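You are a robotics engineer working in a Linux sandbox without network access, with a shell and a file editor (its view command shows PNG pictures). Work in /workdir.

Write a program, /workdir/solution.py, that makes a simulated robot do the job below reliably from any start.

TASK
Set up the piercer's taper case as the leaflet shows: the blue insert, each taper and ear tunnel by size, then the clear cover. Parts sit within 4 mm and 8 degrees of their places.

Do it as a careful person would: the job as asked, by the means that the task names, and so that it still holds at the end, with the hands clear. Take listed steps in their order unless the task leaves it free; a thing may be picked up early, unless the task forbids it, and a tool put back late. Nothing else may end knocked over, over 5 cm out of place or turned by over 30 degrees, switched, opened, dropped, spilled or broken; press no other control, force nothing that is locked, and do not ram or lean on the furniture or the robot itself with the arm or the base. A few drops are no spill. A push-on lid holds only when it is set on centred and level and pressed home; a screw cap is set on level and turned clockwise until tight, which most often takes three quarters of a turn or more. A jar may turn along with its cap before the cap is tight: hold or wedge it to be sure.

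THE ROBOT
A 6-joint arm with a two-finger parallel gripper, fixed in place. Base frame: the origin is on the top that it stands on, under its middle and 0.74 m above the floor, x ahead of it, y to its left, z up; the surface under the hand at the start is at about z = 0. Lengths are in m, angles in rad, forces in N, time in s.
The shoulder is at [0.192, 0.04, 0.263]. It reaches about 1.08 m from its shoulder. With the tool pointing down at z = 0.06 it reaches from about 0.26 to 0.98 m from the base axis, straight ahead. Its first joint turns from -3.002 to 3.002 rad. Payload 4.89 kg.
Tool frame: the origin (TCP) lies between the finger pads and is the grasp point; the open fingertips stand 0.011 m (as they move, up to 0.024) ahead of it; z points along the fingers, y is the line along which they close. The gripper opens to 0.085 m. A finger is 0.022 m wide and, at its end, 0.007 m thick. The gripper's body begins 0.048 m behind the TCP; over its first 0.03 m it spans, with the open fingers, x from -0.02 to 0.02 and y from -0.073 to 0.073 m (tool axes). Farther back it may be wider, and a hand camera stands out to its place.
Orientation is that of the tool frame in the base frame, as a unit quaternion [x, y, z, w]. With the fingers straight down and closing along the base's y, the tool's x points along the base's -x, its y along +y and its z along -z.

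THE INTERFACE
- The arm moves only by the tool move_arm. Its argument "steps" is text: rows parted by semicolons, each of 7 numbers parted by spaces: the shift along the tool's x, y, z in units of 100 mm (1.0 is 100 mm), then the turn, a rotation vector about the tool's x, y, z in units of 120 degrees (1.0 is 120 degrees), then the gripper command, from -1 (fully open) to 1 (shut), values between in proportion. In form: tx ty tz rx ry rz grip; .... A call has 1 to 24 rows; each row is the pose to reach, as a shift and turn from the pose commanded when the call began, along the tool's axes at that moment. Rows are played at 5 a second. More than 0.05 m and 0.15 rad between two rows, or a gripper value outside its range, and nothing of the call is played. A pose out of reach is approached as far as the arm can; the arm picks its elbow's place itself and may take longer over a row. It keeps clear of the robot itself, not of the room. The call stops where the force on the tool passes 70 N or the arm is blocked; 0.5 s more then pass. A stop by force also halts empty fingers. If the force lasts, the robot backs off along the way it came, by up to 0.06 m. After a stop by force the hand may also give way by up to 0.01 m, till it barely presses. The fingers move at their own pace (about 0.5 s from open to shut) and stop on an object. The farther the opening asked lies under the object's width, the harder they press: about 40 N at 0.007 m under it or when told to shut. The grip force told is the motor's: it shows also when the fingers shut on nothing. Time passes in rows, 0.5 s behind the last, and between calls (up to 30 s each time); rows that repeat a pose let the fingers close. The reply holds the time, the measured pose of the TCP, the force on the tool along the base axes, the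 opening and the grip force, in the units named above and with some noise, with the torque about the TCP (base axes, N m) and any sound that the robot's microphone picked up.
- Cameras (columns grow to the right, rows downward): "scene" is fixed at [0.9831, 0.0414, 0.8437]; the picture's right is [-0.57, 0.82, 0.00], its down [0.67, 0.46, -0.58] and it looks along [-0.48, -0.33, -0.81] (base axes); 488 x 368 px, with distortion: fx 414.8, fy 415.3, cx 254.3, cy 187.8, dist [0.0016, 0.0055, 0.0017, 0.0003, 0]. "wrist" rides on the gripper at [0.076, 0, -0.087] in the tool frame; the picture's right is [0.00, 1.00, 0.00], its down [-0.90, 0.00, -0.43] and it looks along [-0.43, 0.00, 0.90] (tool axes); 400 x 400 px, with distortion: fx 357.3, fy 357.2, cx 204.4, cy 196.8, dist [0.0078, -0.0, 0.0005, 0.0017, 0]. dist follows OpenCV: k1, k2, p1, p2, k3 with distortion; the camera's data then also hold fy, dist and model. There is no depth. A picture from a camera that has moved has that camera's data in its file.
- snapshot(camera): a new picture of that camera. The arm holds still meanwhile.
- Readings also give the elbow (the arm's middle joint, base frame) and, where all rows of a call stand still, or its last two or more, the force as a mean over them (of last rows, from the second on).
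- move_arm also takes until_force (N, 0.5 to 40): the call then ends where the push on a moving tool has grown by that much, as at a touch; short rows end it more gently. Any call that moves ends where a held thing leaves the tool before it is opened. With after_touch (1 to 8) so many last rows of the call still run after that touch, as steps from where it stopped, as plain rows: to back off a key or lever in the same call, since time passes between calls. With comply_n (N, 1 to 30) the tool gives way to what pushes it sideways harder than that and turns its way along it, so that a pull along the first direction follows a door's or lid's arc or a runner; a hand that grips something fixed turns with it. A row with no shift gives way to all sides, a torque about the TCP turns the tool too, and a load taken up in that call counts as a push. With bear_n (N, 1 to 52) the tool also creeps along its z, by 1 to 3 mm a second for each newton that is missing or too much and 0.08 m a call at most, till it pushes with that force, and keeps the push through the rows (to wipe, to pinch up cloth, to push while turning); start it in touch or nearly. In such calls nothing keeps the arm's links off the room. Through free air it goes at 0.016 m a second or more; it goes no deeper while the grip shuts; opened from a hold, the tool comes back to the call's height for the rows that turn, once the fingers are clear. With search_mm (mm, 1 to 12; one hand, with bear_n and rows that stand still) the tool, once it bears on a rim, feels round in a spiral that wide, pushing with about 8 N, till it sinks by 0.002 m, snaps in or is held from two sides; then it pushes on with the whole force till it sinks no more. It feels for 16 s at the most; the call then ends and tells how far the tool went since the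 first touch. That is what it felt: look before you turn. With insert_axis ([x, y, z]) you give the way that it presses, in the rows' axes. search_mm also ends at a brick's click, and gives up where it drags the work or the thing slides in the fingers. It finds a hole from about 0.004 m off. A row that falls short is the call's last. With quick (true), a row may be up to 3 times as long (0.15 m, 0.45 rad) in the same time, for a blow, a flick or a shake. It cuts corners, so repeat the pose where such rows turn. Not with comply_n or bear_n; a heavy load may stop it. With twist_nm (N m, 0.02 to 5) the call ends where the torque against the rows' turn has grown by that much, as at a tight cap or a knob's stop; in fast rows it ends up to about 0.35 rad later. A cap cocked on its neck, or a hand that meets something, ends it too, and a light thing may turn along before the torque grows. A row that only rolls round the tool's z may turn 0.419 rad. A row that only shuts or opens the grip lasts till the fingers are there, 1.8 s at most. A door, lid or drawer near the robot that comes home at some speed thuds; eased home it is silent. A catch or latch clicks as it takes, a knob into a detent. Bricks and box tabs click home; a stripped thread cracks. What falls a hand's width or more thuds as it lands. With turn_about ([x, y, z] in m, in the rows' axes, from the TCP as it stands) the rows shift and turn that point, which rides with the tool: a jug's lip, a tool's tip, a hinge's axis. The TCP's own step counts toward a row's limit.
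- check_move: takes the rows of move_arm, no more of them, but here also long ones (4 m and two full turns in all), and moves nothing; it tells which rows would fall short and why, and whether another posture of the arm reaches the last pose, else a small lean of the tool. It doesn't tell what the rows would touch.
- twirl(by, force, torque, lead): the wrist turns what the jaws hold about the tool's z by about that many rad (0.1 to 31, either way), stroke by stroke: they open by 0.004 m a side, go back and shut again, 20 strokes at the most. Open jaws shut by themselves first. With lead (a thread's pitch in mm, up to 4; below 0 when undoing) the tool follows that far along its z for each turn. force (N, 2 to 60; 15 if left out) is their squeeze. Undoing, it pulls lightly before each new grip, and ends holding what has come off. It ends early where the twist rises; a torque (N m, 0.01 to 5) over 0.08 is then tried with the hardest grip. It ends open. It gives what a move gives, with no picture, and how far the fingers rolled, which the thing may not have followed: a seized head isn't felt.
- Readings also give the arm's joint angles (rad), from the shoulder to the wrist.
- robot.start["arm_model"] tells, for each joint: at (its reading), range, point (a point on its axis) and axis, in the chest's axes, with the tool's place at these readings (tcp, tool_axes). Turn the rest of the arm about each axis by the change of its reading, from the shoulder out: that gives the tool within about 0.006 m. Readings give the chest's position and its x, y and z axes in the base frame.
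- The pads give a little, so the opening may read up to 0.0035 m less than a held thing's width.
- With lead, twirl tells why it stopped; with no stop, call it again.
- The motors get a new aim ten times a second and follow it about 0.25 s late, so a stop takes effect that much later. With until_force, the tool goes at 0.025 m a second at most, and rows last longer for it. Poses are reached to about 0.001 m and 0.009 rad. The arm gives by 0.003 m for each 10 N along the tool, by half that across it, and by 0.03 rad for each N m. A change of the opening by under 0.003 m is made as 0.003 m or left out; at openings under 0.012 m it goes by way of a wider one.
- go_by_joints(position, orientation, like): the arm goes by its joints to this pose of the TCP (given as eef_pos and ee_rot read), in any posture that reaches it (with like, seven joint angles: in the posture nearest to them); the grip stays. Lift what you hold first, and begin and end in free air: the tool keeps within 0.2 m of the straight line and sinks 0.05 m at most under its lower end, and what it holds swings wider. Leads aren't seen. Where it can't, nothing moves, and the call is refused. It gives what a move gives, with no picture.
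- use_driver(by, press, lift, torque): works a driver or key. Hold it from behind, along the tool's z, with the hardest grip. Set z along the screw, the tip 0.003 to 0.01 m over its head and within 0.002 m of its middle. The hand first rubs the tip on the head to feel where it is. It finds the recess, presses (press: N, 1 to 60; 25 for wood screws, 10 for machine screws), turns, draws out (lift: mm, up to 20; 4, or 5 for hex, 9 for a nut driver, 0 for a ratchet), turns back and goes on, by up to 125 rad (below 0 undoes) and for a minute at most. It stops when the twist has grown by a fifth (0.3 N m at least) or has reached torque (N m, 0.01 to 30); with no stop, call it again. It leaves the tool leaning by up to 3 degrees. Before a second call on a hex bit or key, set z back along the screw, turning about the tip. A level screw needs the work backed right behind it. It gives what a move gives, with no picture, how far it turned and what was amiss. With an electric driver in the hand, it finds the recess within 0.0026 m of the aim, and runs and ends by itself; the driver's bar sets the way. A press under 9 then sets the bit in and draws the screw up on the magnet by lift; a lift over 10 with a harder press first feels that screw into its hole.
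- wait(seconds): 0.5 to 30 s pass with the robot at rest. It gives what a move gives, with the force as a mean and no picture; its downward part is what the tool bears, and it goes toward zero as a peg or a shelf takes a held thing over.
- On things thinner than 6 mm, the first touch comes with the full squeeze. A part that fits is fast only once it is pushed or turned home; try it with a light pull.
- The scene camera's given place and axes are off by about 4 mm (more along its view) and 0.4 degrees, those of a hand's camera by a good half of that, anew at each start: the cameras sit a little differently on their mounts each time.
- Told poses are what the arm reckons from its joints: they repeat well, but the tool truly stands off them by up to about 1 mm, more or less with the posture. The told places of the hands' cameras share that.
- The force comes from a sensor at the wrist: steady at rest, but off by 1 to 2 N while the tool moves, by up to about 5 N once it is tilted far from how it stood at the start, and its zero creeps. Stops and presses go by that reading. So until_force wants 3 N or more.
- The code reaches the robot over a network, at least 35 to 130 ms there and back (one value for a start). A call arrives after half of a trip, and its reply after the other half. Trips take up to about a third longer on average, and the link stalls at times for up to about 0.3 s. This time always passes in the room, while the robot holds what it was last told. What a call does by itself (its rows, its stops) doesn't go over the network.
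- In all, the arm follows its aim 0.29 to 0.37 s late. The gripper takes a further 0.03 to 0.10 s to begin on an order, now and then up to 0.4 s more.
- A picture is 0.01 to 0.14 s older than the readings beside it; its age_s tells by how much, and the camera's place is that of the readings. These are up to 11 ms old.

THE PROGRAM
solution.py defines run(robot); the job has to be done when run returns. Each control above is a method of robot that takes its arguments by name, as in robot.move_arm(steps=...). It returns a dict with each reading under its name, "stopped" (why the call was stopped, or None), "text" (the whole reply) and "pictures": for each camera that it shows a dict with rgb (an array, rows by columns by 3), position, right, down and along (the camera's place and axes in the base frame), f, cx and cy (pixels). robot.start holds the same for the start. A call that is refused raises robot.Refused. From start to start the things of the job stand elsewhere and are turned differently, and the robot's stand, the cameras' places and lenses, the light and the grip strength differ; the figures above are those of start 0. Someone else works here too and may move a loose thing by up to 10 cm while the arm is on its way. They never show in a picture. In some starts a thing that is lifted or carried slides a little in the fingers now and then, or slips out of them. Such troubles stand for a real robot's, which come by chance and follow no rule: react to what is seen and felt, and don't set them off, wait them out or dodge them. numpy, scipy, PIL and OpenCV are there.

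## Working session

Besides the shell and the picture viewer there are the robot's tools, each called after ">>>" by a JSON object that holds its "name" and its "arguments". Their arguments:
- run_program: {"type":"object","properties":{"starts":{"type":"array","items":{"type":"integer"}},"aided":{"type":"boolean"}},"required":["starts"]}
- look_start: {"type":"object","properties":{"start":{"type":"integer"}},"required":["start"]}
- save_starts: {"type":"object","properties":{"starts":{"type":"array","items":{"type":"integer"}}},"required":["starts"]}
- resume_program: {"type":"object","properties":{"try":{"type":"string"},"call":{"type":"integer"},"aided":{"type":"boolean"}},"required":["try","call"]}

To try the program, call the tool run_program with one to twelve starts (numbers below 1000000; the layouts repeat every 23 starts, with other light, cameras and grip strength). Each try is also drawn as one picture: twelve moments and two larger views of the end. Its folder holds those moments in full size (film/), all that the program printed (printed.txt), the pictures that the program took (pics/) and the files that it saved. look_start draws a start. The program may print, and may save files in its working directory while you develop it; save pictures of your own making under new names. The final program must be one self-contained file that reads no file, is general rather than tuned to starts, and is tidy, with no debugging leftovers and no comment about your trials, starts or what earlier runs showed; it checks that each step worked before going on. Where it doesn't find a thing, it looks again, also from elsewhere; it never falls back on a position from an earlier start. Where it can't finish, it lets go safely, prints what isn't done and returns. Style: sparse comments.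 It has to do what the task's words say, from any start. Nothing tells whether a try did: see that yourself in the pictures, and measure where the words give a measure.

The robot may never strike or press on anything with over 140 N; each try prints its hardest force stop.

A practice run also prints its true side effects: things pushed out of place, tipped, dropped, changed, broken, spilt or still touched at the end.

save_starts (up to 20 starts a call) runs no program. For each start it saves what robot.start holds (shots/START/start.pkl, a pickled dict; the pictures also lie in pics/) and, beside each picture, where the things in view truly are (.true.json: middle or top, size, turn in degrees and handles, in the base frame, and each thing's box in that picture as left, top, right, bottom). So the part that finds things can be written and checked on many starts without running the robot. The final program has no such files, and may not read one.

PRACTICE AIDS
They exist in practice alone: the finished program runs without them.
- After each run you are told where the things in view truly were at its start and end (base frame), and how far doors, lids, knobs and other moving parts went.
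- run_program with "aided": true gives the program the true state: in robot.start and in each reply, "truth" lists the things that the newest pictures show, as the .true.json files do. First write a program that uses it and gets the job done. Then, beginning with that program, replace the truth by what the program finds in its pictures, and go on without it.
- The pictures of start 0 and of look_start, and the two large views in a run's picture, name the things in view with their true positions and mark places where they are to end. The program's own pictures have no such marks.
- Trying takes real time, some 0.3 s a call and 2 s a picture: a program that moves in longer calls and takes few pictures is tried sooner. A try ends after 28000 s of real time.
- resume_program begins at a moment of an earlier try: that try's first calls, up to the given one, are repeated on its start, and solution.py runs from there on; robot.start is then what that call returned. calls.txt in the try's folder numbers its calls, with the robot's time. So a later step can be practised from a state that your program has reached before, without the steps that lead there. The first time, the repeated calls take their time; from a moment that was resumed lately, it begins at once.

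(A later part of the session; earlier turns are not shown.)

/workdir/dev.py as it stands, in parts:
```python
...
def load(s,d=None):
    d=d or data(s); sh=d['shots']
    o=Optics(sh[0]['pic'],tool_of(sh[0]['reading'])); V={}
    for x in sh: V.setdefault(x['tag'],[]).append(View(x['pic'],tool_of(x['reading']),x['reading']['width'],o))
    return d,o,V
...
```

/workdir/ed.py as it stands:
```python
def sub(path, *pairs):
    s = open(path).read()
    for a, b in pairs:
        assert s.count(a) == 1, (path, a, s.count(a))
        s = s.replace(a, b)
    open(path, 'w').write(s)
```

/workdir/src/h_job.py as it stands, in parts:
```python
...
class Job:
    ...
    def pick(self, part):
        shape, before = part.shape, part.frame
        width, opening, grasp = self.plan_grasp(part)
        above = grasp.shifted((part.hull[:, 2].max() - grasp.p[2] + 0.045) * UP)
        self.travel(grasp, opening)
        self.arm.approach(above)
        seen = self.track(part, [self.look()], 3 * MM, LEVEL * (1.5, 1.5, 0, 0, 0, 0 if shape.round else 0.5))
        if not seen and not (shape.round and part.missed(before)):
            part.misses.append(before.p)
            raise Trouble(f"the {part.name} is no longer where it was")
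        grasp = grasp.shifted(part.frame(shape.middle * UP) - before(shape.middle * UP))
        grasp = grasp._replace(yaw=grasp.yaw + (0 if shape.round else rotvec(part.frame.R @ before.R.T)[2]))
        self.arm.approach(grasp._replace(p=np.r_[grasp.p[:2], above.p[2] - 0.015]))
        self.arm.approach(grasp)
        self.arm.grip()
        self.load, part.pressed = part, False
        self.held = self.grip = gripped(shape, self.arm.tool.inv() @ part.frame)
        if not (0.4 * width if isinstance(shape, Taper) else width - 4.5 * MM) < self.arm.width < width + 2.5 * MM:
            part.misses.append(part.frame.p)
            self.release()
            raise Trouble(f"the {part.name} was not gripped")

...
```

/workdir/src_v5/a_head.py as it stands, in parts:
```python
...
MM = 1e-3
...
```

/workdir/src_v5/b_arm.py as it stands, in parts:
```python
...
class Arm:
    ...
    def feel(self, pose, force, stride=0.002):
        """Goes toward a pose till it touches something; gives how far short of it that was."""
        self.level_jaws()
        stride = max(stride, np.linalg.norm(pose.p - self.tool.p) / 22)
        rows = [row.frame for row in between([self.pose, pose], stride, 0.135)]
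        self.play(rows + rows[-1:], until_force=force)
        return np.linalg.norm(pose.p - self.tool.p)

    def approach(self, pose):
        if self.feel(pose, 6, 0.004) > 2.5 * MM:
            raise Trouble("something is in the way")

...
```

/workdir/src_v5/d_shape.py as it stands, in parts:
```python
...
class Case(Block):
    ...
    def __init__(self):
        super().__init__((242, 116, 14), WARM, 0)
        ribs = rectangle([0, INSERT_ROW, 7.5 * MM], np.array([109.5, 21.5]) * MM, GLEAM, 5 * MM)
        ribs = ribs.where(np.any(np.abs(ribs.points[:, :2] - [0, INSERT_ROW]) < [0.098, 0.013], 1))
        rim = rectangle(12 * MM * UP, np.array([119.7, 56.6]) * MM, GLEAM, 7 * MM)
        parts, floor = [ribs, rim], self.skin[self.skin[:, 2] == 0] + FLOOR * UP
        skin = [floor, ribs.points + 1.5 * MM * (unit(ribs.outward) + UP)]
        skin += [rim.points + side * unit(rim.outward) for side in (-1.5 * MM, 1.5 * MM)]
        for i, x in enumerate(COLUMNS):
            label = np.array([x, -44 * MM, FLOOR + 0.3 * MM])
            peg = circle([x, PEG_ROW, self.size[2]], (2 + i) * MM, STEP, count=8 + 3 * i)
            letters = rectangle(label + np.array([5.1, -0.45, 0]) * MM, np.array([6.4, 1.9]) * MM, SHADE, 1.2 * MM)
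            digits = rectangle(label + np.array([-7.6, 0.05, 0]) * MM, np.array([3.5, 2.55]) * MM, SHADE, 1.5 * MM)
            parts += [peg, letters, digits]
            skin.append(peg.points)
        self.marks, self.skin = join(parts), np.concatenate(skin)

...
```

```bash
cd /workdir; grep -h "DROP\|FAILED" runs/027*/log.txt | cut -c1-200
```

```text
[333] DROP 10 mm ear tunnel [-74.3 -12.5] call 283 landed at [-102.7  -39.2   12. ] tilt 0 yaw -132.0 -> ok 1
[422] DROP 10 mm ear tunnel [-94.3 -35.4] call 349 landed at [-160.2 -123.2    7. ] tilt 90 yaw 154.0 -> ok 2
[458] FAILED something is in the way
[475] FAILED something is in the way
[505] DROP 10 mm ear tunnel [ 85.6 -40.4] call 438 landed at [ 72.3 -39.3  12. ] tilt 0 yaw -37.0 -> ok 3
[595] DROP 12 mm ear tunnel [89.7 -4.6] call 522 landed at [113.4  21.   19. ] tilt 20 yaw 54.0 -> ok 2
[705] DROP 12 mm ear tunnel [-26.2 -11.8] call 610 landed at [-81.8 -43.6  11. ] tilt 90 yaw 142.0 -> ok 3
[793] DROP 12 mm ear tunnel [-44.9 -36. ] call 720 landed at [-58.4 -77.    7. ] tilt 90 yaw -173.0 -> ok 2
[866] FAILED the load slipped
[900] DROP 14 mm ear tunnel [57.6 -1.4] call 810 landed at [ 27.7 -17.5  12. ] tilt 90 yaw -154.0 -> ok 3
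[949] FAILED something is in the way
[963] FAILED something is in the way
[977] FAILED something is in the way
[991] FAILED something is in the way
[1007] FAILED something is in the way
[1021] FAILED something is in the way
[1021] DROP 14 mm ear tunnel [63.3 -9.3] call 916 landed at [ 72.7 -15.3  12. ] tilt 90 yaw -118.0 -> STUCK at [ 72.7 -15.3  12. ] tilt 90 yaw -118.0 6
[1088] DROP 16 mm ear tunnel [ 96.2 -31.7] call 1039 landed at [ 99.8 -11.7  12. ] tilt 180 yaw 135.0 -> ok 1
[1136] FAILED something is in the way
[1190] DROP 16 mm ear tunnel [ -3.3 -22. ] call 1104 landed at [-40.8 -43.3  13. ] tilt 90 yaw -106.0 -> ok 3
[1278] DROP 16 mm ear tunnel [ 18.3 -29.7] call 1205 landed at [-10.3 -76.8   9. ] tilt 90 yaw 0.0 -> ok 2
[1350] DROP 18 mm ear tunnel [ 73.5 -36.6] call 1294 landed at [ 80.8 -70.4   8. ] tilt 0 yaw 179.0 -> ok 1
[1401] FAILED the load slipped
[1404] FAILED the load slipped
[1447] DROP 18 mm ear tunnel [ -6.6 -27. ] call 1365 landed at [ 32.8 -13.6  14. ] tilt 90 yaw -34.0 -> ok 3
[1672] FAILED something is in the way
[1781] FAILED something is in the way
[1953] FAILED the load slipped
[1982] FAILED the load slipped
[1982] DROP 18 mm ear tunnel [ 79.2 -17.1] call 1463 landed at [99.8 -9.7 15. ] tilt 90 yaw 98.0 -> STUCK at [  25.2 -102.5    8. ] tilt 180 yaw 52.0 6
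[2207] FAILED the 20 mm ear tunnel does not stay in its place
[2422] FAILED the 20 mm ear tunnel does not go in
[2602] FAILED the 20 mm ear tunnel does not go in
[2670] FAILED the 20 mm ear tunnel does not go in
[2670] DROP 20 mm ear tunnel [-70.5  -1.2] call 2001 landed at [-36.3 -15.4  16. ] tilt 90 yaw -24.0 -> STUCK at [-36.3 -15.4  16. ] tilt 90 yaw -24.0 6
```

```bash
cd /workdir && awk -F'[][]' '$2>=916 && $2<=1021' runs/027*/log.txt | grep -v "settle\|way " | cut -c1-190 | head -60
```

```text
[916] SOUND ['heard: thud']
[930] search 14 mm ear tunnel q 0.43 (535.0,-216.6,11.9) tilt 78 err [-1.   0.4 -0.1] true tilt 90 cpu=106
[936] located 14 mm ear tunnel (536.6,-217.4,12.1) tilt 96 err [ 0.6 -0.4  0.1] true tilt 90
[936] install 14 mm ear tunnel t=1904.5 cpu=107
[942]  located 14 mm ear tunnel (536.7,-217.5,12.1) tilt 96 err [ 0.7 -0.5  0.1] true tilt 90
[944]  track cover True q 0.65 (320.5,-362.3,58.0) yaw 1.8 tilt 0.0 err [0.5 0.7 0. ] true yaw -178.0 tilt 0
[944]  pick 14 mm ear tunnel t=1917.3 cpu=108
[944]   chose nothing
[944]   chose (540.0,-210.9,36.2) yaw 63 lean -35 gap 1.0
[947]   track 14 mm ear tunnel True q 0.46 (536.4,-216.7,12.1) tilt 96 err [0.4 0.3 0.1] true tilt 90
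[949]   feel 6 off [ 0.2 -0.3  3.5] mrad [0.4 2.4 1.9] F [1.2, 0.8, -0.5] T [-0.13, 0.17, -0.07]
[949] FAILED something is in the way
[949] install 14 mm ear tunnel t=1930.4 cpu=109
[956]  located 14 mm ear tunnel (536.4,-217.3,12.4) tilt 94 err [ 0.4 -0.3  0.4] true tilt 90
[958]  track cover True q 0.64 (320.6,-362.6,58.0) yaw 1.9 tilt 0.0 err [0.6 0.4 0. ] true yaw -178.0 tilt 0
[958]  pick 14 mm ear tunnel t=1945.9 cpu=110
[958]   chose nothing
[958]   chose (539.4,-211.6,37.1) yaw -117 lean 30 gap 0.6
[961]   track 14 mm ear tunnel True q 0.62 (536.1,-217.6,12.4) tilt 94 err [ 0.1 -0.6  0.4] true tilt 90
[963]   feel 6 off [ 0.1 -0.5  3. ] mrad [ 6.9  2.2 -2.5] F [0.7, 1.1, 0.4] T [-0.09, 0.09, -0.02]
[963] FAILED something is in the way
[963] install 14 mm ear tunnel t=1958.3 cpu=111
[970]  located 14 mm ear tunnel (536.8,-217.2,12.1) tilt 95 err [ 0.8 -0.2  0.1] true tilt 90
[972]  track cover True q 0.53 (320.6,-362.7,58.0) yaw 1.8 tilt 0.0 err [0.6 0.3 0. ] true yaw -178.0 tilt 0
[972]  pick 14 mm ear tunnel t=1973.1 cpu=112
[972]   chose (539.6,-211.4,36.6) yaw 64 lean -30 gap 0.6
[975]   track 14 mm ear tunnel True q 0.47 (536.1,-216.7,12.1) tilt 95 err [0.1 0.3 0.1] true tilt 90
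[977]   feel 6 off [-0.3 -0.7  3.6] mrad [-0.7 -4.  -2.9] F [1.1, -0.1, 0.0] T [-0.01, 0.12, -0.07]
[977] FAILED something is in the way
[977] install 14 mm ear tunnel t=1985.6 cpu=113
[984]  located 14 mm ear tunnel (536.3,-217.1,12.0) tilt 92 err [ 0.3 -0.1  0. ] true tilt 90
[986]  track cover True q 0.59 (320.6,-362.7,58.0) yaw 1.8 tilt 0.0 err [0.6 0.3 0. ] true yaw -178.0 tilt 0
[986]  pick 14 mm ear tunnel t=2000.7 cpu=113
[986]   chose nothing
[986]   chose (539.2,-211.3,36.9) yaw -117 lean 30 gap 0.3
[989]   track 14 mm ear tunnel True q 0.53 (535.9,-217.5,12.0) tilt 92 err [-0.1 -0.5  0. ] true tilt 90
[991]   feel 6 off [-0.2 -0.4  3.1] mrad [ 5.3  2.7 -1.2] F [1.0, 0.4, 0.1] T [-0.04, 0.18, -0.1]
[991] FAILED something is in the way
[991] install 14 mm ear tunnel t=2012.6 cpu=115
[998]  located 14 mm ear tunnel (536.7,-217.4,12.4) tilt 97 err [ 0.7 -0.4  0.4] true tilt 90
[1002]  track cover True q 0.66 (320.9,-362.6,58.0) yaw 1.7 tilt 0.0 err [0.9 0.4 0. ] true yaw -178.0 tilt 0
[1002]  pick 14 mm ear tunnel t=2038.0 cpu=115
[1002]   chose (539.6,-211.6,36.7) yaw -117 lean 30 gap 0.5
[1005]   track 14 mm ear tunnel True q 0.63 (536.2,-217.7,12.4) tilt 97 err [ 0.2 -0.7  0.4] true tilt 90
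[1007]   feel 6 off [ 0.6 -0.4  3.5] mrad [-5.3 -3.   2.6] F [0.9, 0.8, -0.2] T [-0.11, 0.17, -0.06]
[1007] FAILED something is in the way
[1007] install 14 mm ear tunnel t=2051.8 cpu=116
[1014]  located 14 mm ear tunnel (536.4,-217.1,11.9) tilt 91 err [ 0.4 -0.1 -0.1] true tilt 90
[1016]  track cover True q 0.49 (320.7,-362.6,58.0) yaw 1.8 tilt 0.0 err [0.7 0.4 0. ] true yaw -178.0 tilt 0
[1016]  pick 14 mm ear tunnel t=2067.8 cpu=117
[1016]   chose nothing
[1016]   chose (539.3,-211.4,36.9) yaw 63 lean -30 gap 0.4
[1019]   track 14 mm ear tunnel True q 0.57 (536.2,-217.0,11.9) tilt 91 err [ 0.2 -0.  -0.1] true tilt 90
[1021]   feel 6 off [-0.6 -0.8  3.4] mrad [-1.5 -2.6  5.8] F [0.8, 0.6, 0.2] T [-0.06, 0.11, -0.05]
[1021] FAILED something is in the way
[1021] DROP 14 mm ear tunnel [63.3 -9.3] call 916 landed at [ 72.7 -15.3  12. ] tilt 90 yaw -118.0 -> STUCK at [ 72.7 -15.3  12. ] tilt 90 yaw -118.0 6
```

```bash
cd /workdir && awk -F'[][]' '$2>=1463 && $2<=2210' runs/027*/log.txt | grep -v "way \|opening\|search" | cut -c1-170 | head -120
```

```text
[1470]  settle 18 mm ear tunnel q 0.15 (523.6,-220.8,12.0) tilt 0 err [14.6  3.2 -3. ] true tilt 90
[1483]  settle 18 mm ear tunnel q 0.35 (510.5,-223.0,14.0) tilt 92 err [ 1.5  1.  -1. ] true tilt 90
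[1483] survey t=3006.5 cpu=188
[1511]  settle 18 mm ear tunnel q 0.34 (509.2,-222.8,14.7) tilt 90 err [ 0.2  1.2 -0.3] true tilt 90
[1518]  settle 18 mm ear tunnel q 0.11 (108.3,-553.8,10.6) tilt 95 err [-400.7 -329.8   -4.4] true tilt 90
[1525]  settle 18 mm ear tunnel q 0.20 (149.7,-561.3,10.8) tilt 97 err [-359.3 -337.3   -4.2] true tilt 90
[1525] survey t=3077.3 cpu=192
[1553]  settle 18 mm ear tunnel q 0.32 (508.0,-222.8,14.3) tilt 95 err [-1.   1.2 -0.7] true tilt 90
[1560]  settle 18 mm ear tunnel q 0.11 (108.3,-553.6,10.9) tilt 96 err [-400.7 -329.6   -4.1] true tilt 90
[1566]  settle 18 mm ear tunnel q 0.11 (525.2,-223.2,12.0) tilt 0 err [16.2  0.8 -3. ] true tilt 90
[1566] located 18 mm ear tunnel (510.5,-223.0,14.0) tilt 92 err [ 1.5  1.  -1. ] true tilt 90
[1566] install 18 mm ear tunnel t=3149.5 cpu=197
[1572]   settle 18 mm ear tunnel q 0.38 (510.6,-223.3,14.5) tilt 94 err [ 1.6  0.7 -0.5] true tilt 90
[1584]   settle 18 mm ear tunnel q 0.35 (510.7,-224.5,13.4) tilt 94 err [ 1.7 -0.5 -1.6] true tilt 90
[1584]  survey t=3182.9 cpu=200
[1612]   settle 18 mm ear tunnel q 0.37 (509.1,-222.8,14.4) tilt 89 err [ 0.1  1.2 -0.6] true tilt 90
[1618]   settle 18 mm ear tunnel q 0.08 (520.5,-219.8,12.0) tilt 0 err [11.5  4.2 -3. ] true tilt 90
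[1624]   settle 18 mm ear tunnel q 0.12 (124.1,-542.8,9.8) tilt 91 err [-384.9 -318.8   -5.2] true tilt 90
[1624]  survey t=3244.0 cpu=205
[1652]   settle 18 mm ear tunnel q 0.36 (510.7,-222.3,14.8) tilt 91 err [ 1.7  1.7 -0.2] true tilt 90
[1659]   settle 18 mm ear tunnel q 0.10 (110.7,-553.3,10.5) tilt 89 err [-398.3 -329.3   -4.5] true tilt 90
[1665]   settle 18 mm ear tunnel q 0.09 (138.0,-553.3,8.0) tilt 0 err [-371.  -329.3   -7. ] true tilt 90
[1665]  located 18 mm ear tunnel (510.6,-223.3,14.5) tilt 94 err [ 1.6  0.7 -0.5] true tilt 90
[1667]  track cover True q 0.56 (320.8,-362.0,58.0) yaw 1.5 tilt 0.0 err [0.8 1.  0. ] true yaw -178.0 tilt 0
[1667]  pick 18 mm ear tunnel t=3315.4 cpu=209
[1667]   chose nothing
[1667]   chose nothing
[1667]   chose nothing
[1667]   chose nothing
[1667]   chose (510.6,-215.9,40.8) yaw -90 lean 35 gap -0.3
[1670]   track 18 mm ear tunnel True q 0.20 (510.6,-223.3,14.5) tilt 94 err [ 1.6  0.7 -0.5] true tilt 90
[1672]   feel 6 off [ 0.1 -0.1  4.4] mrad [-9.1 -5.8  5.8] F [0.2, -0.7, 1.6] T [0.18, 0.06, -0.04]
[1672] FAILED something is in the way
[1672] install 18 mm ear tunnel t=3330.8 cpu=212
[1679]   settle 18 mm ear tunnel q 0.41 (510.0,-222.5,14.6) tilt 85 err [ 1.   1.5 -0.4] true tilt 90
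[1692]   settle 18 mm ear tunnel q 0.42 (511.0,-223.8,13.8) tilt 93 err [ 2.   0.2 -1.2] true tilt 90
[1692]  survey t=3369.9 cpu=215
[1720]   settle 18 mm ear tunnel q 0.40 (509.6,-223.0,14.4) tilt 90 err [ 0.6  1.  -0.6] true tilt 90
[1728]   settle 18 mm ear tunnel q 0.17 (114.0,-548.0,10.5) tilt 90 err [-395.  -324.    -4.5] true tilt 90
[1734]   settle 18 mm ear tunnel q 0.08 (132.7,-550.9,8.0) tilt 0 err [-376.3 -326.9   -7. ] true tilt 90
[1734]  survey t=3440.3 cpu=220
[1762]   settle 18 mm ear tunnel q 0.36 (509.4,-222.7,14.1) tilt 90 err [ 0.4  1.3 -0.9] true tilt 90
[1768]   settle 18 mm ear tunnel q 0.12 (112.9,-548.5,10.0) tilt 93 err [-396.1 -324.5   -5. ] true tilt 90
[1774]   settle 18 mm ear tunnel q 0.25 (136.0,-549.3,11.4) tilt 93 err [-373.  -325.3   -3.6] true tilt 90
[1774]  located 18 mm ear tunnel (511.0,-223.8,13.8) tilt 93 err [ 2.   0.2 -1.2] true tilt 90
[1776]  track cover True q 0.68 (320.9,-362.7,58.0) yaw 1.8 tilt 0.0 err [0.9 0.3 0. ] true yaw -178.0 tilt 0
[1776]  pick 18 mm ear tunnel t=3498.9 cpu=225
[1776]   chose nothing
[1776]   chose nothing
[1776]   chose nothing
[1776]   chose nothing
[1776]   chose nothing
[1776]   chose nothing
[1776]   chose (511.0,-224.9,29.1) yaw 92 lean 5 gap -2.8
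[1779]   track 18 mm ear tunnel True q 0.27 (511.0,-223.8,13.8) tilt 93 err [ 2.   0.2 -1.2] true tilt 90
[1781]   feel 6 off [-0.1 -0.6 15.2] mrad [ 0.   1.  -1.1] F [-0.8, -1.0, 2.4] T [0.15, -0.07, -0.01]
[1781] FAILED something is in the way
[1781] install 18 mm ear tunnel t=3516.8 cpu=230
[1788]   settle 18 mm ear tunnel q 0.44 (509.5,-222.8,14.9) tilt 88 err [ 0.5  1.2 -0.1] true tilt 90
[1800]   settle 18 mm ear tunnel q 0.38 (509.3,-222.8,15.0) tilt 86 err [ 0.3  1.2 -0. ] true tilt 90
[1806]   settle 18 mm ear tunnel q 0.31 (496.3,-222.4,10.0) tilt 83 err [-12.7   1.6  -5. ] true tilt 90
[1806]  survey t=3562.0 cpu=233
[1835]   settle 18 mm ear tunnel q 0.38 (509.3,-223.1,14.8) tilt 88 err [ 0.3  0.9 -0.2] true tilt 90
[1843]   settle 18 mm ear tunnel q 0.19 (111.6,-549.8,9.1) tilt 89 err [-397.4 -325.8   -5.9] true tilt 90
[1849]   settle 18 mm ear tunnel q 0.29 (525.2,-220.6,16.3) tilt 16 err [16.2  3.4  1.3] true tilt 90
[1856]   settle 18 mm ear tunnel q 0.19 (156.3,-569.4,10.5) tilt 94 err [-352.7 -345.4   -4.5] true tilt 90
[1856]  survey t=3657.9 cpu=239
[1884]   settle 18 mm ear tunnel q 0.38 (509.2,-223.0,14.9) tilt 89 err [ 0.2  1.  -0.1] true tilt 90
[1890]   settle 18 mm ear tunnel q 0.25 (521.8,-220.3,16.1) tilt 21 err [12.8  3.7  1.1] true tilt 90
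[1897]   settle 18 mm ear tunnel q 0.21 (112.1,-549.5,8.7) tilt 88 err [-396.9 -325.5   -6.3] true tilt 90
[1897]  located 18 mm ear tunnel (509.5,-222.8,14.9) tilt 88 err [ 0.5  1.2 -0.1] true tilt 90
[1899]  track cover True q 0.64 (320.5,-362.5,58.0) yaw 1.7 tilt 0.0 err [0.5 0.5 0. ] true yaw -178.0 tilt 0
[1899]  pick 18 mm ear tunnel t=3726.2 cpu=245
[1899]   chose nothing
[1899]   chose nothing
[1899]   chose nothing
[1899]   chose nothing
[1899]   chose (508.8,-218.4,41.8) yaw 99 lean -20 gap -0.4
[1903]   track 18 mm ear tunnel True q 0.39 (508.9,-219.5,14.9) tilt 88 err [-0.1  4.5 -0.1] true tilt 90
[1906]  chose (594.8,-77.0,37.3) yaw -30 lean 1 gap 27.2
[1911]  feel 4 off [-0.2 -0.1  3.5] mrad [ 0.5  3.8 -7.9] F [0.3, -1.5, 1.8] T [0.22, 0.08, 0.0]
[1913]  released
[1913] install 18 mm ear tunnel t=3763.1 cpu=249
[1919]   settle 18 mm ear tunnel q 0.67 (598.8,-78.9,11.0) tilt 87 err [0.8 1.1 1. ] true tilt 90
[1919]  located 18 mm ear tunnel (598.8,-78.9,11.0) tilt 87 err [0.8 1.1 1. ] true tilt 90
[1923]  track cover True q 0.69 (320.8,-362.6,58.0) yaw 1.8 tilt 0.0 err [0.8 0.4 0. ] true yaw -178.0 tilt 0
[1923]  pick 18 mm ear tunnel t=3785.7 cpu=250
[1923]   chose (602.0,-73.3,27.7) yaw -120 lean 30 gap 15.0
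[1926]   track 18 mm ear tunnel True q 0.35 (598.6,-79.0,11.0) tilt 87 err [0.6 1.  1. ] true tilt 90
[1929]  chose (613.8,-68.0,22.2) yaw -30 lean -57 gap 10.1
[1934]  feel 4 off [ 0.3 -0.4  2.3] mrad [-1.2 -3.5  2.1] F [-1.1, -0.6, 1.1] T [-0.04, -0.14, -0.15]
[1935]  TRUTH 18 mm ear tunnel moved [0.6, -0.06, 0.015] -> [0.602, -0.062, 0.008] tilt 180
[1936]  released
[1936] install 18 mm ear tunnel t=3818.1 cpu=252
[1942]   settle 18 mm ear tunnel q 0.77 (602.3,-61.1,8.0) tilt 0 err [0.3 0.9 0. ] true tilt 180
[1942]  located 18 mm ear tunnel (602.3,-61.1,8.0) tilt 0 err [0.3 0.9 0. ] true tilt 180
[1946]  track cover True q 0.67 (320.9,-362.5,58.0) yaw 1.8 tilt 0.0 err [0.9 0.5 0. ] true yaw -178.0 tilt 0
[1946]  pick 18 mm ear tunnel t=3841.8 cpu=253
[1946]   chose (602.3,-61.1,25.3) yaw -180 lean 0 gap 15.3
[1949]   track 18 mm ear tunnel True q 0.65 (601.8,-61.2,8.0) tilt 0 err [-0.2  0.8  0. ] true tilt 180
[1952]  place 18 mm ear tunnel t=3855.6 cpu=253
[1952]   chose (560.3,-208.2,29.7) yaw -114 lean -0 gap 0.2
[1953]   STOP stopped in row 5: the held thing left the tool; the commanded pose is now the measured one | [] F [-0.3, -1.1, 0.3] T [0.16, 0.0, -0.02]
[1953]   TROUBLE in place : the load slipped w 0.0 at [595.7 -84.4  80.7]
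[1953] FAILED the load slipped
[1955] released
[1955] install 18 mm ear tunnel t=3860.5 cpu=253
[1961]   settle 18 mm ear tunnel q -1.00 None
[1973]   settle 18 mm ear tunnel q 0.77 (602.8,-60.7,8.0) tilt 0 err [-0.2  0.3  0. ] true tilt 180
[1973]  located 18 mm ear tunnel (602.8,-60.7,8.0) tilt 0 err [-0.2  0.3  0. ] true tilt 180
[1975]  track cover True q 0.65 (321.0,-362.8,58.0) yaw 1.9 tilt 0.0 err [1.  0.2 0. ] true yaw -178.0 tilt 0
[1975]  pick 18 mm ear tunnel t=3899.7 cpu=255
[1975]   chose (602.8,-60.7,25.3) yaw -75 lean 0 gap 15.3
[1978]   track 18 mm ear tunnel True q 0.58 (602.8,-61.3,8.0) tilt 0 err [-0.2 -0.3  0. ] true tilt 180
[1981]  place 18 mm ear tunnel t=3913.7 cpu=256
[1981]   chose (560.2,-208.4,30.0) yaw -114 lean 0 gap -0.1
[1982]   STOP stopped in row 7: the held thing left the tool; the commanded pose is now the measured one | [] F [0.1, -1.0, 1.0] T [0.15, 0.06, -0.03]
[1982]   TROUBLE in place : the load slipped w 0.0 at [ 584.7 -124.2   80.6]
[1982] FAILED the load slipped
[1982] DROP 18 mm ear tunnel [ 79.2 -17.1] call 1463 landed at [99.8 -9.7 15. ] tilt 90 yaw 98.0 -> STUCK at [  25.2 -102.5    8. ] tilt 180 yaw 52.0 6
```

```bash
cd /workdir && awk -F'[][]' '$2>=1983 && $2<=2430' runs/027*/log.txt | grep -v "way \|opening\|track cover\|chose nothing" | cut -c1-150 | head -90
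```

```text
[1984] released
[1990]  settle 20 mm ear tunnel q 0.76 (451.8,-54.7,8.0) tilt 0 err [0.8 0.3 0. ] true tilt 0
[1990] located 20 mm ear tunnel (451.8,-54.7,8.0) tilt 0 err [0.8 0.3 0. ] true tilt 0
[1990] pick 20 mm ear tunnel t=3929.6 cpu=257
[1990]  chose (451.8,-54.7,25.2) yaw 90 lean 0 gap 15.4
[1993]  track 20 mm ear tunnel True q 0.71 (451.8,-54.4,8.0) tilt 0 err [0.8 0.6 0. ] true tilt 0
[2008]  settle 20 mm ear tunnel q 0.26 (667.8,-224.6,27.0) tilt 0 err [22.8 -8.6 11. ] true tilt 90
[2014] search 20 mm ear tunnel q 0.43 (586.7,-131.9,11.1) tilt 86 err [-58.3  84.1  -4.9] true tilt 90 cpu=259
[2020]  settle 20 mm ear tunnel q 0.38 (584.1,-126.0,10.7) tilt 91 err [-60.9  90.   -5.3] true tilt 90
[2020] search 20 mm ear tunnel q 0.38 (439.0,-258.1,17.9) tilt 103 err [-206.   -42.1    1.9] true tilt 90 cpu=260
[2026]  settle 20 mm ear tunnel q 0.28 (445.1,-250.8,16.7) tilt 91 err [-199.9  -34.8    0.7] true tilt 90
[2026] search 20 mm ear tunnel q 0.37 (586.8,-126.8,8.0) tilt 0 err [-58.2  89.2  -8. ] true tilt 90 cpu=260
[2032]  settle 20 mm ear tunnel q 0.32 (583.3,-128.1,8.0) tilt 0 err [-61.7  87.9  -8. ] true tilt 90
[2032] search 20 mm ear tunnel q 0.30 (726.9,-239.8,11.1) tilt 22 err [ 81.9 -23.8  -4.9] true tilt 90 cpu=261
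[2038]  settle 20 mm ear tunnel q 0.31 (722.0,-240.5,11.1) tilt 28 err [ 77.  -24.5  -4.9] true tilt 90
[2038] survey t=4016.9 cpu=261
[2061] search 20 mm ear tunnel q 0.42 (926.9,-451.8,8.0) tilt 0 err [ 281.9 -235.8   -8. ] true tilt 90 cpu=265
[2067]  settle 20 mm ear tunnel q 0.28 (919.1,-455.6,11.2) tilt 27 err [ 274.1 -239.6   -4.8] true tilt 90
[2067] search 20 mm ear tunnel q 0.36 (929.9,-451.9,11.4) tilt 91 err [ 284.9 -235.9   -4.6] true tilt 90 cpu=266
[2073]  settle 20 mm ear tunnel q 0.44 (922.2,-459.6,11.3) tilt 86 err [ 277.2 -243.6   -4.7] true tilt 90
[2073] search 20 mm ear tunnel q 0.36 (727.4,-183.4,15.7) tilt 22 err [82.4 32.6 -0.3] true tilt 90 cpu=266
[2079]  settle 20 mm ear tunnel q 0.33 (719.0,-186.1,15.0) tilt 35 err [74.  29.9 -1. ] true tilt 90
[2079] search 20 mm ear tunnel q 0.32 (727.8,-195.2,16.0) tilt 92 err [82.8 20.8 -0. ] true tilt 90 cpu=267
[2085]  settle 20 mm ear tunnel q 0.47 (721.6,-185.9,11.1) tilt 89 err [76.6 30.1 -4.9] true tilt 90
[2085] survey t=4086.8 cpu=267
[2107] search 20 mm ear tunnel q 0.47 (158.2,-182.5,11.6) tilt 26 err [-486.8   33.5   -4.4] true tilt 90 cpu=270
[2116]  settle 20 mm ear tunnel q 0.08 (148.6,-187.8,8.0) tilt 0 err [-496.4   28.2   -8. ] true tilt 90
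[2116] search 20 mm ear tunnel q 0.38 (263.3,-549.6,11.3) tilt 94 err [-381.7 -333.6   -4.7] true tilt 90 cpu=271
[2122]  settle 20 mm ear tunnel q 0.31 (256.9,-547.7,12.0) tilt 94 err [-388.1 -331.7   -4. ] true tilt 90
[2122] search 20 mm ear tunnel q 0.31 (152.9,-551.9,11.5) tilt 98 err [-492.1 -335.9   -4.5] true tilt 90 cpu=271
[2128]  settle 20 mm ear tunnel q 0.34 (142.6,-545.1,10.6) tilt 93 err [-502.4 -329.1   -5.4] true tilt 90
[2128] search 20 mm ear tunnel q 0.29 (835.6,-247.2,18.3) tilt 88 err [190.6 -31.2   2.3] true tilt 90 cpu=272
[2134]  settle 20 mm ear tunnel q 0.33 (834.6,-246.9,17.2) tilt 91 err [189.6 -30.9   1.2] true tilt 90
[2134] located 20 mm ear tunnel (721.6,-185.9,11.1) tilt 89 err [76.6 30.1 -4.9] true tilt 90
[2134] install 20 mm ear tunnel t=4172.3 cpu=272
[2140]   settle 20 mm ear tunnel q 0.47 (721.5,-185.9,11.1) tilt 88 err [76.5 30.1 -4.9] true tilt 90
[2146]  search 20 mm ear tunnel q 0.39 (726.7,-250.7,8.3) tilt 2 err [ 81.7 -34.7  -7.7] true tilt 90 cpu=274
[2152]   settle 20 mm ear tunnel q 0.35 (726.8,-253.5,11.3) tilt 25 err [ 81.8 -37.5  -4.7] true tilt 90
[2152]  search 20 mm ear tunnel q 0.39 (724.6,-201.9,8.0) tilt 4 err [79.6 14.1 -8. ] true tilt 90 cpu=275
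[2158]   settle 20 mm ear tunnel q 0.25 (719.8,-192.8,10.6) tilt 27 err [74.8 23.2 -5.4] true tilt 90
[2158]  search 20 mm ear tunnel q 0.36 (438.1,-256.0,18.5) tilt 91 err [-206.9  -40.     2.5] true tilt 90 cpu=275
[2164]   settle 20 mm ear tunnel q 0.29 (445.6,-248.7,10.9) tilt 89 err [-199.4  -32.7   -5.1] true tilt 90
[2164]  search 20 mm ear tunnel q 0.35 (588.1,-128.3,8.0) tilt 0 err [-56.9  87.7  -8. ] true tilt 90 cpu=276
[2170]   settle 20 mm ear tunnel q 0.61 (583.2,-128.2,8.0) tilt 0 err [-61.8  87.8  -8. ] true tilt 90
[2170]  located 20 mm ear tunnel (583.2,-128.2,8.0) tilt 0 err [-61.8  87.8  -8. ] true tilt 90
[2172]  pick 20 mm ear tunnel t=4242.0 cpu=277
[2172]   chose (583.2,-128.2,25.2) yaw 75 lean 0 gap 6.2
[2175]   track 20 mm ear tunnel True q 0.35 (583.4,-128.1,8.0) tilt 0 err [-61.6  87.9  -8. ] true tilt 90
[2178]  place 20 mm ear tunnel t=4256.4 cpu=277
[2178]   chose (523.3,-209.0,29.2) yaw -59 lean -0 gap 2.2
[2179]   TRUTH 18 mm ear tunnel moved [0.583, -0.13, 0.008] -> [0.572, -0.143, 0.063] tilt 180
[2180]   TRUTH 18 mm ear tunnel moved [0.572, -0.143, 0.063] -> [0.551, -0.169, 0.063] tilt 179
[2181]   TRUTH 18 mm ear tunnel moved [0.551, -0.169, 0.063] -> [0.532, -0.195, 0.064] tilt 179
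[2182]   TRUTH 18 mm ear tunnel moved [0.532, -0.195, 0.064] -> [0.521, -0.207, 0.063] tilt 180
[2183]   hold slid 3.0 [-0.1 -0.  28.2] lean -0.4 w 21.3 (522.6,-208.8,60.2) tilt 0 err [-122.4    7.2   44.2] true tilt 90
[2183]   track case True q 0.77 (609.3,-231.7,7.0) yaw -179.2 tilt 0.0 err [0.3 0.3 0. ] true yaw -179.0 tilt 0
[2184]   TRUTH 18 mm ear tunnel moved [0.521, -0.207, 0.063] -> [0.522, -0.208, 0.06] tilt 180
[2185]   hold slid 3.0 [-0.1 -0.  28.2] lean -0.4 w 21.3 (523.6,-209.5,56.9) tilt 0 err [-121.4    6.5   40.9] true tilt 90
[2185]   track case True q 0.77 (609.2,-231.9,7.0) yaw -179.2 tilt 0.0 err [0.2 0.1 0. ] true yaw -179.0 tilt 0
[2186]   TRUTH 18 mm ear tunnel moved [0.522, -0.208, 0.06] -> [0.521, -0.207, 0.03] tilt 179
[2187]   TRUTH 18 mm ear tunnel moved [0.521, -0.207, 0.03] -> [0.522, -0.207, 0.024] tilt 180
[2187]   feel 4 off [0.1 0.1 9. ] mrad [-7.7 -0.2 -3. ] F [-0.4, -0.9, 1.0] T [0.14, -0.04, -0.03]
[2188]   TRUTH 18 mm ear tunnel moved [0.522, -0.207, 0.024] -> [0.521, -0.207, 0.061] tilt 179
[2189]   hold slid 3.0 [-0.1  0.  28.2] lean -0.4 w 21.3 (522.6,-208.3,57.4) tilt 0 err [-122.4    7.7   41.4] true tilt 90
[2189]   track case True q 0.76 (609.2,-231.6,7.0) yaw -179.2 tilt 0.0 err [0.2 0.4 0. ] true yaw -179.0 tilt 0
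[2190]   TRUTH 18 mm ear tunnel moved [0.521, -0.207, 0.061] -> [0.522, -0.207, 0.03] tilt 180
[2191]   TRUTH 18 mm ear tunnel moved [0.522, -0.207, 0.03] -> [0.522, -0.208, 0.022] tilt 179
[2191]   feel 4 off [ 0.3 -0.3  6.6] mrad [ 2.  -3.4 -4. ] F [-0.1, -1.1, 1.9] T [0.1, -0.04, -0.01]
[2192]   TRUTH 18 mm ear tunnel moved [0.522, -0.208, 0.022] -> [0.521, -0.207, 0.06] tilt 179
[2193]   hold slid 3.0 [-0.1  0.  28.2] lean -0.4 w 21.3 (522.7,-208.8,56.9) tilt 0 err [-122.3    7.2   40.9] true tilt 90
[2193]   track case True q 0.76 (609.3,-231.6,7.0) yaw -179.2 tilt 0.0 err [0.3 0.4 0. ] true yaw -179.0 tilt 0
[2194]   TRUTH 18 mm ear tunnel moved [0.521, -0.207, 0.06] -> [0.522, -0.208, 0.03] tilt 179
[2195]   feel 4 off [ 0.3  0.1 13. ] mrad [-6.  -1.1 -3. ] F [-0.5, -1.1, 1.3] T [0.16, -0.05, -0.02]
[2196]   TRUTH 18 mm ear tunnel moved [0.523, -0.208, 0.028] -> [0.521, -0.207, 0.06] tilt 178
[2197]   hold slid 3.0 [-0.1  0.  28.2] lean -0.4 w 20.8 (522.5,-208.7,57.0) tilt 0 err [-122.5    7.3   41. ] true tilt 90
[2197]   track case True q 0.76 (609.2,-231.6,7.0) yaw -179.2 tilt 0.0 err [0.2 0.4 0. ] true yaw -179.0 tilt 0
[2198]   TRUTH 18 mm ear tunnel moved [0.521, -0.207, 0.06] -> [0.521, -0.206, 0.031] tilt 179
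[2199]   TRUTH 18 mm ear tunnel moved [0.521, -0.206, 0.031] -> [0.522, -0.206, 0.022] tilt 178
[2199]   feel 4 off [0.4 0.1 6.3] mrad [-2.2  1.4 -3. ] F [-0.5, -0.5, 1.2] T [0.09, -0.02, -0.01]
[2200]   TRUTH 18 mm ear tunnel moved [0.522, -0.206, 0.022] -> [0.516, -0.19, 0.014] tilt 90
[2201]   released
[2207]  track case True q 0.78 (609.3,-231.3,7.0) yaw -179.2 tilt 0.0 err [0.3 0.7 0. ] true yaw -179.0 tilt 0
[2207]  seated 20 mm ear tunnel False q 0.20 (522.7,-207.6,18.3) tilt 0 err [-122.3    8.4    2.3] true tilt 90 off [ 0.2 -1.   6.3]
[2207]  TROUBLE in install : the 20 mm ear tunnel does not stay in its place w 85.3 at [ 523.9 -267.7  144.8]
[2207] FAILED the 20 mm ear tunnel does not stay in its place
[2207] install 20 mm ear tunnel t=4305.1 cpu=279
[2213]   settle 20 mm ear tunnel q 0.39 (522.6,-198.4,14.0) tilt 28 err [-122.4   17.6   -2. ] true tilt 90
[2219]  search 20 mm ear tunnel q 0.25 (445.7,-199.1,11.6) tilt 87 err [-199.3   16.9   -4.4] true tilt 90 cpu=281
[2225]   settle 20 mm ear tunnel q 0.30 (445.8,-209.4,9.5) tilt 91 err [-199.2    6.6   -6.5] true tilt 90
[2225]  survey t=4339.6 cpu=282
```

```bash
cd /workdir && python3 - <<'EOF'
from ed import sub
sub('src/b_arm.py',
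('''    def approach(self, pose):
        if self.feel(pose, 6, 0.004) > 2.5 * MM:
''','''    def approach(self, pose, slack=2.5 * MM):
        if self.feel(pose, 6, 0.004) > slack:
'''))
sub('src/h_job.py',
('''        self.arm.approach(grasp)
''','''        self.arm.approach(grasp, (5 if shape.round else 2.5) * MM)
'''))
sub('src/d_shape.py',
('''            skin.append(peg.points)
''','''            skin += [peg.points + inward * MM * peg.outward for inward in (0.5, -1.5, -3.5)]
'''))
EOF
python3 - <<'EOF'
import json,glob
f=sorted(glob.glob('/workdir/shots/0/pics/*scene*.true.json'))[0]
d=json.load(open(f)); d=d if isinstance(d,list) else d.get('things',d)
for t in d[:4]: print(json.dumps(t)[:700])
EOF
```

```text
{"name": "taper case", "centre": [0.568, -0.205, 0.007], "size": [0.242, 0.116, 0.014], "yaw": 174.0, "tilt": 0, "foot_top_z": [0.0, 0.014], "box": [213, 181, 319, 282]}
{"name": "taper insert", "centre": [0.553, -0.331, 0.008], "size": [0.214, 0.038, 0.015], "yaw": 173.0, "tilt": 0, "foot_top_z": [0.0, 0.015], "box": [189, 165, 262, 232]}
{"name": "taper", "centre": [0.826, -0.278, 0.041], "size": [0.012, 0.012, 0.07], "yaw": 180.0, "tilt": 0, "foot_top_z": [0.006, 0.076], "box": [162, 287, 171, 301]}
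{"name": "ear tunnel", "centre": [0.316, -0.253, 0.014], "size": [0.014, 0.013, 0.016], "yaw": 177.0, "tilt": 0, "foot_top_z": [0.006, 0.022], "box": [302, 143, 308, 152]}
```

```bash
cd /workdir && sed -i 's/peg.points + inward \* MM \* peg.outward for inward in/peg.points + out * MM * peg.outward for out in/' src/d_shape.py && ./build.sh
```

```text
1645 solution.py
```

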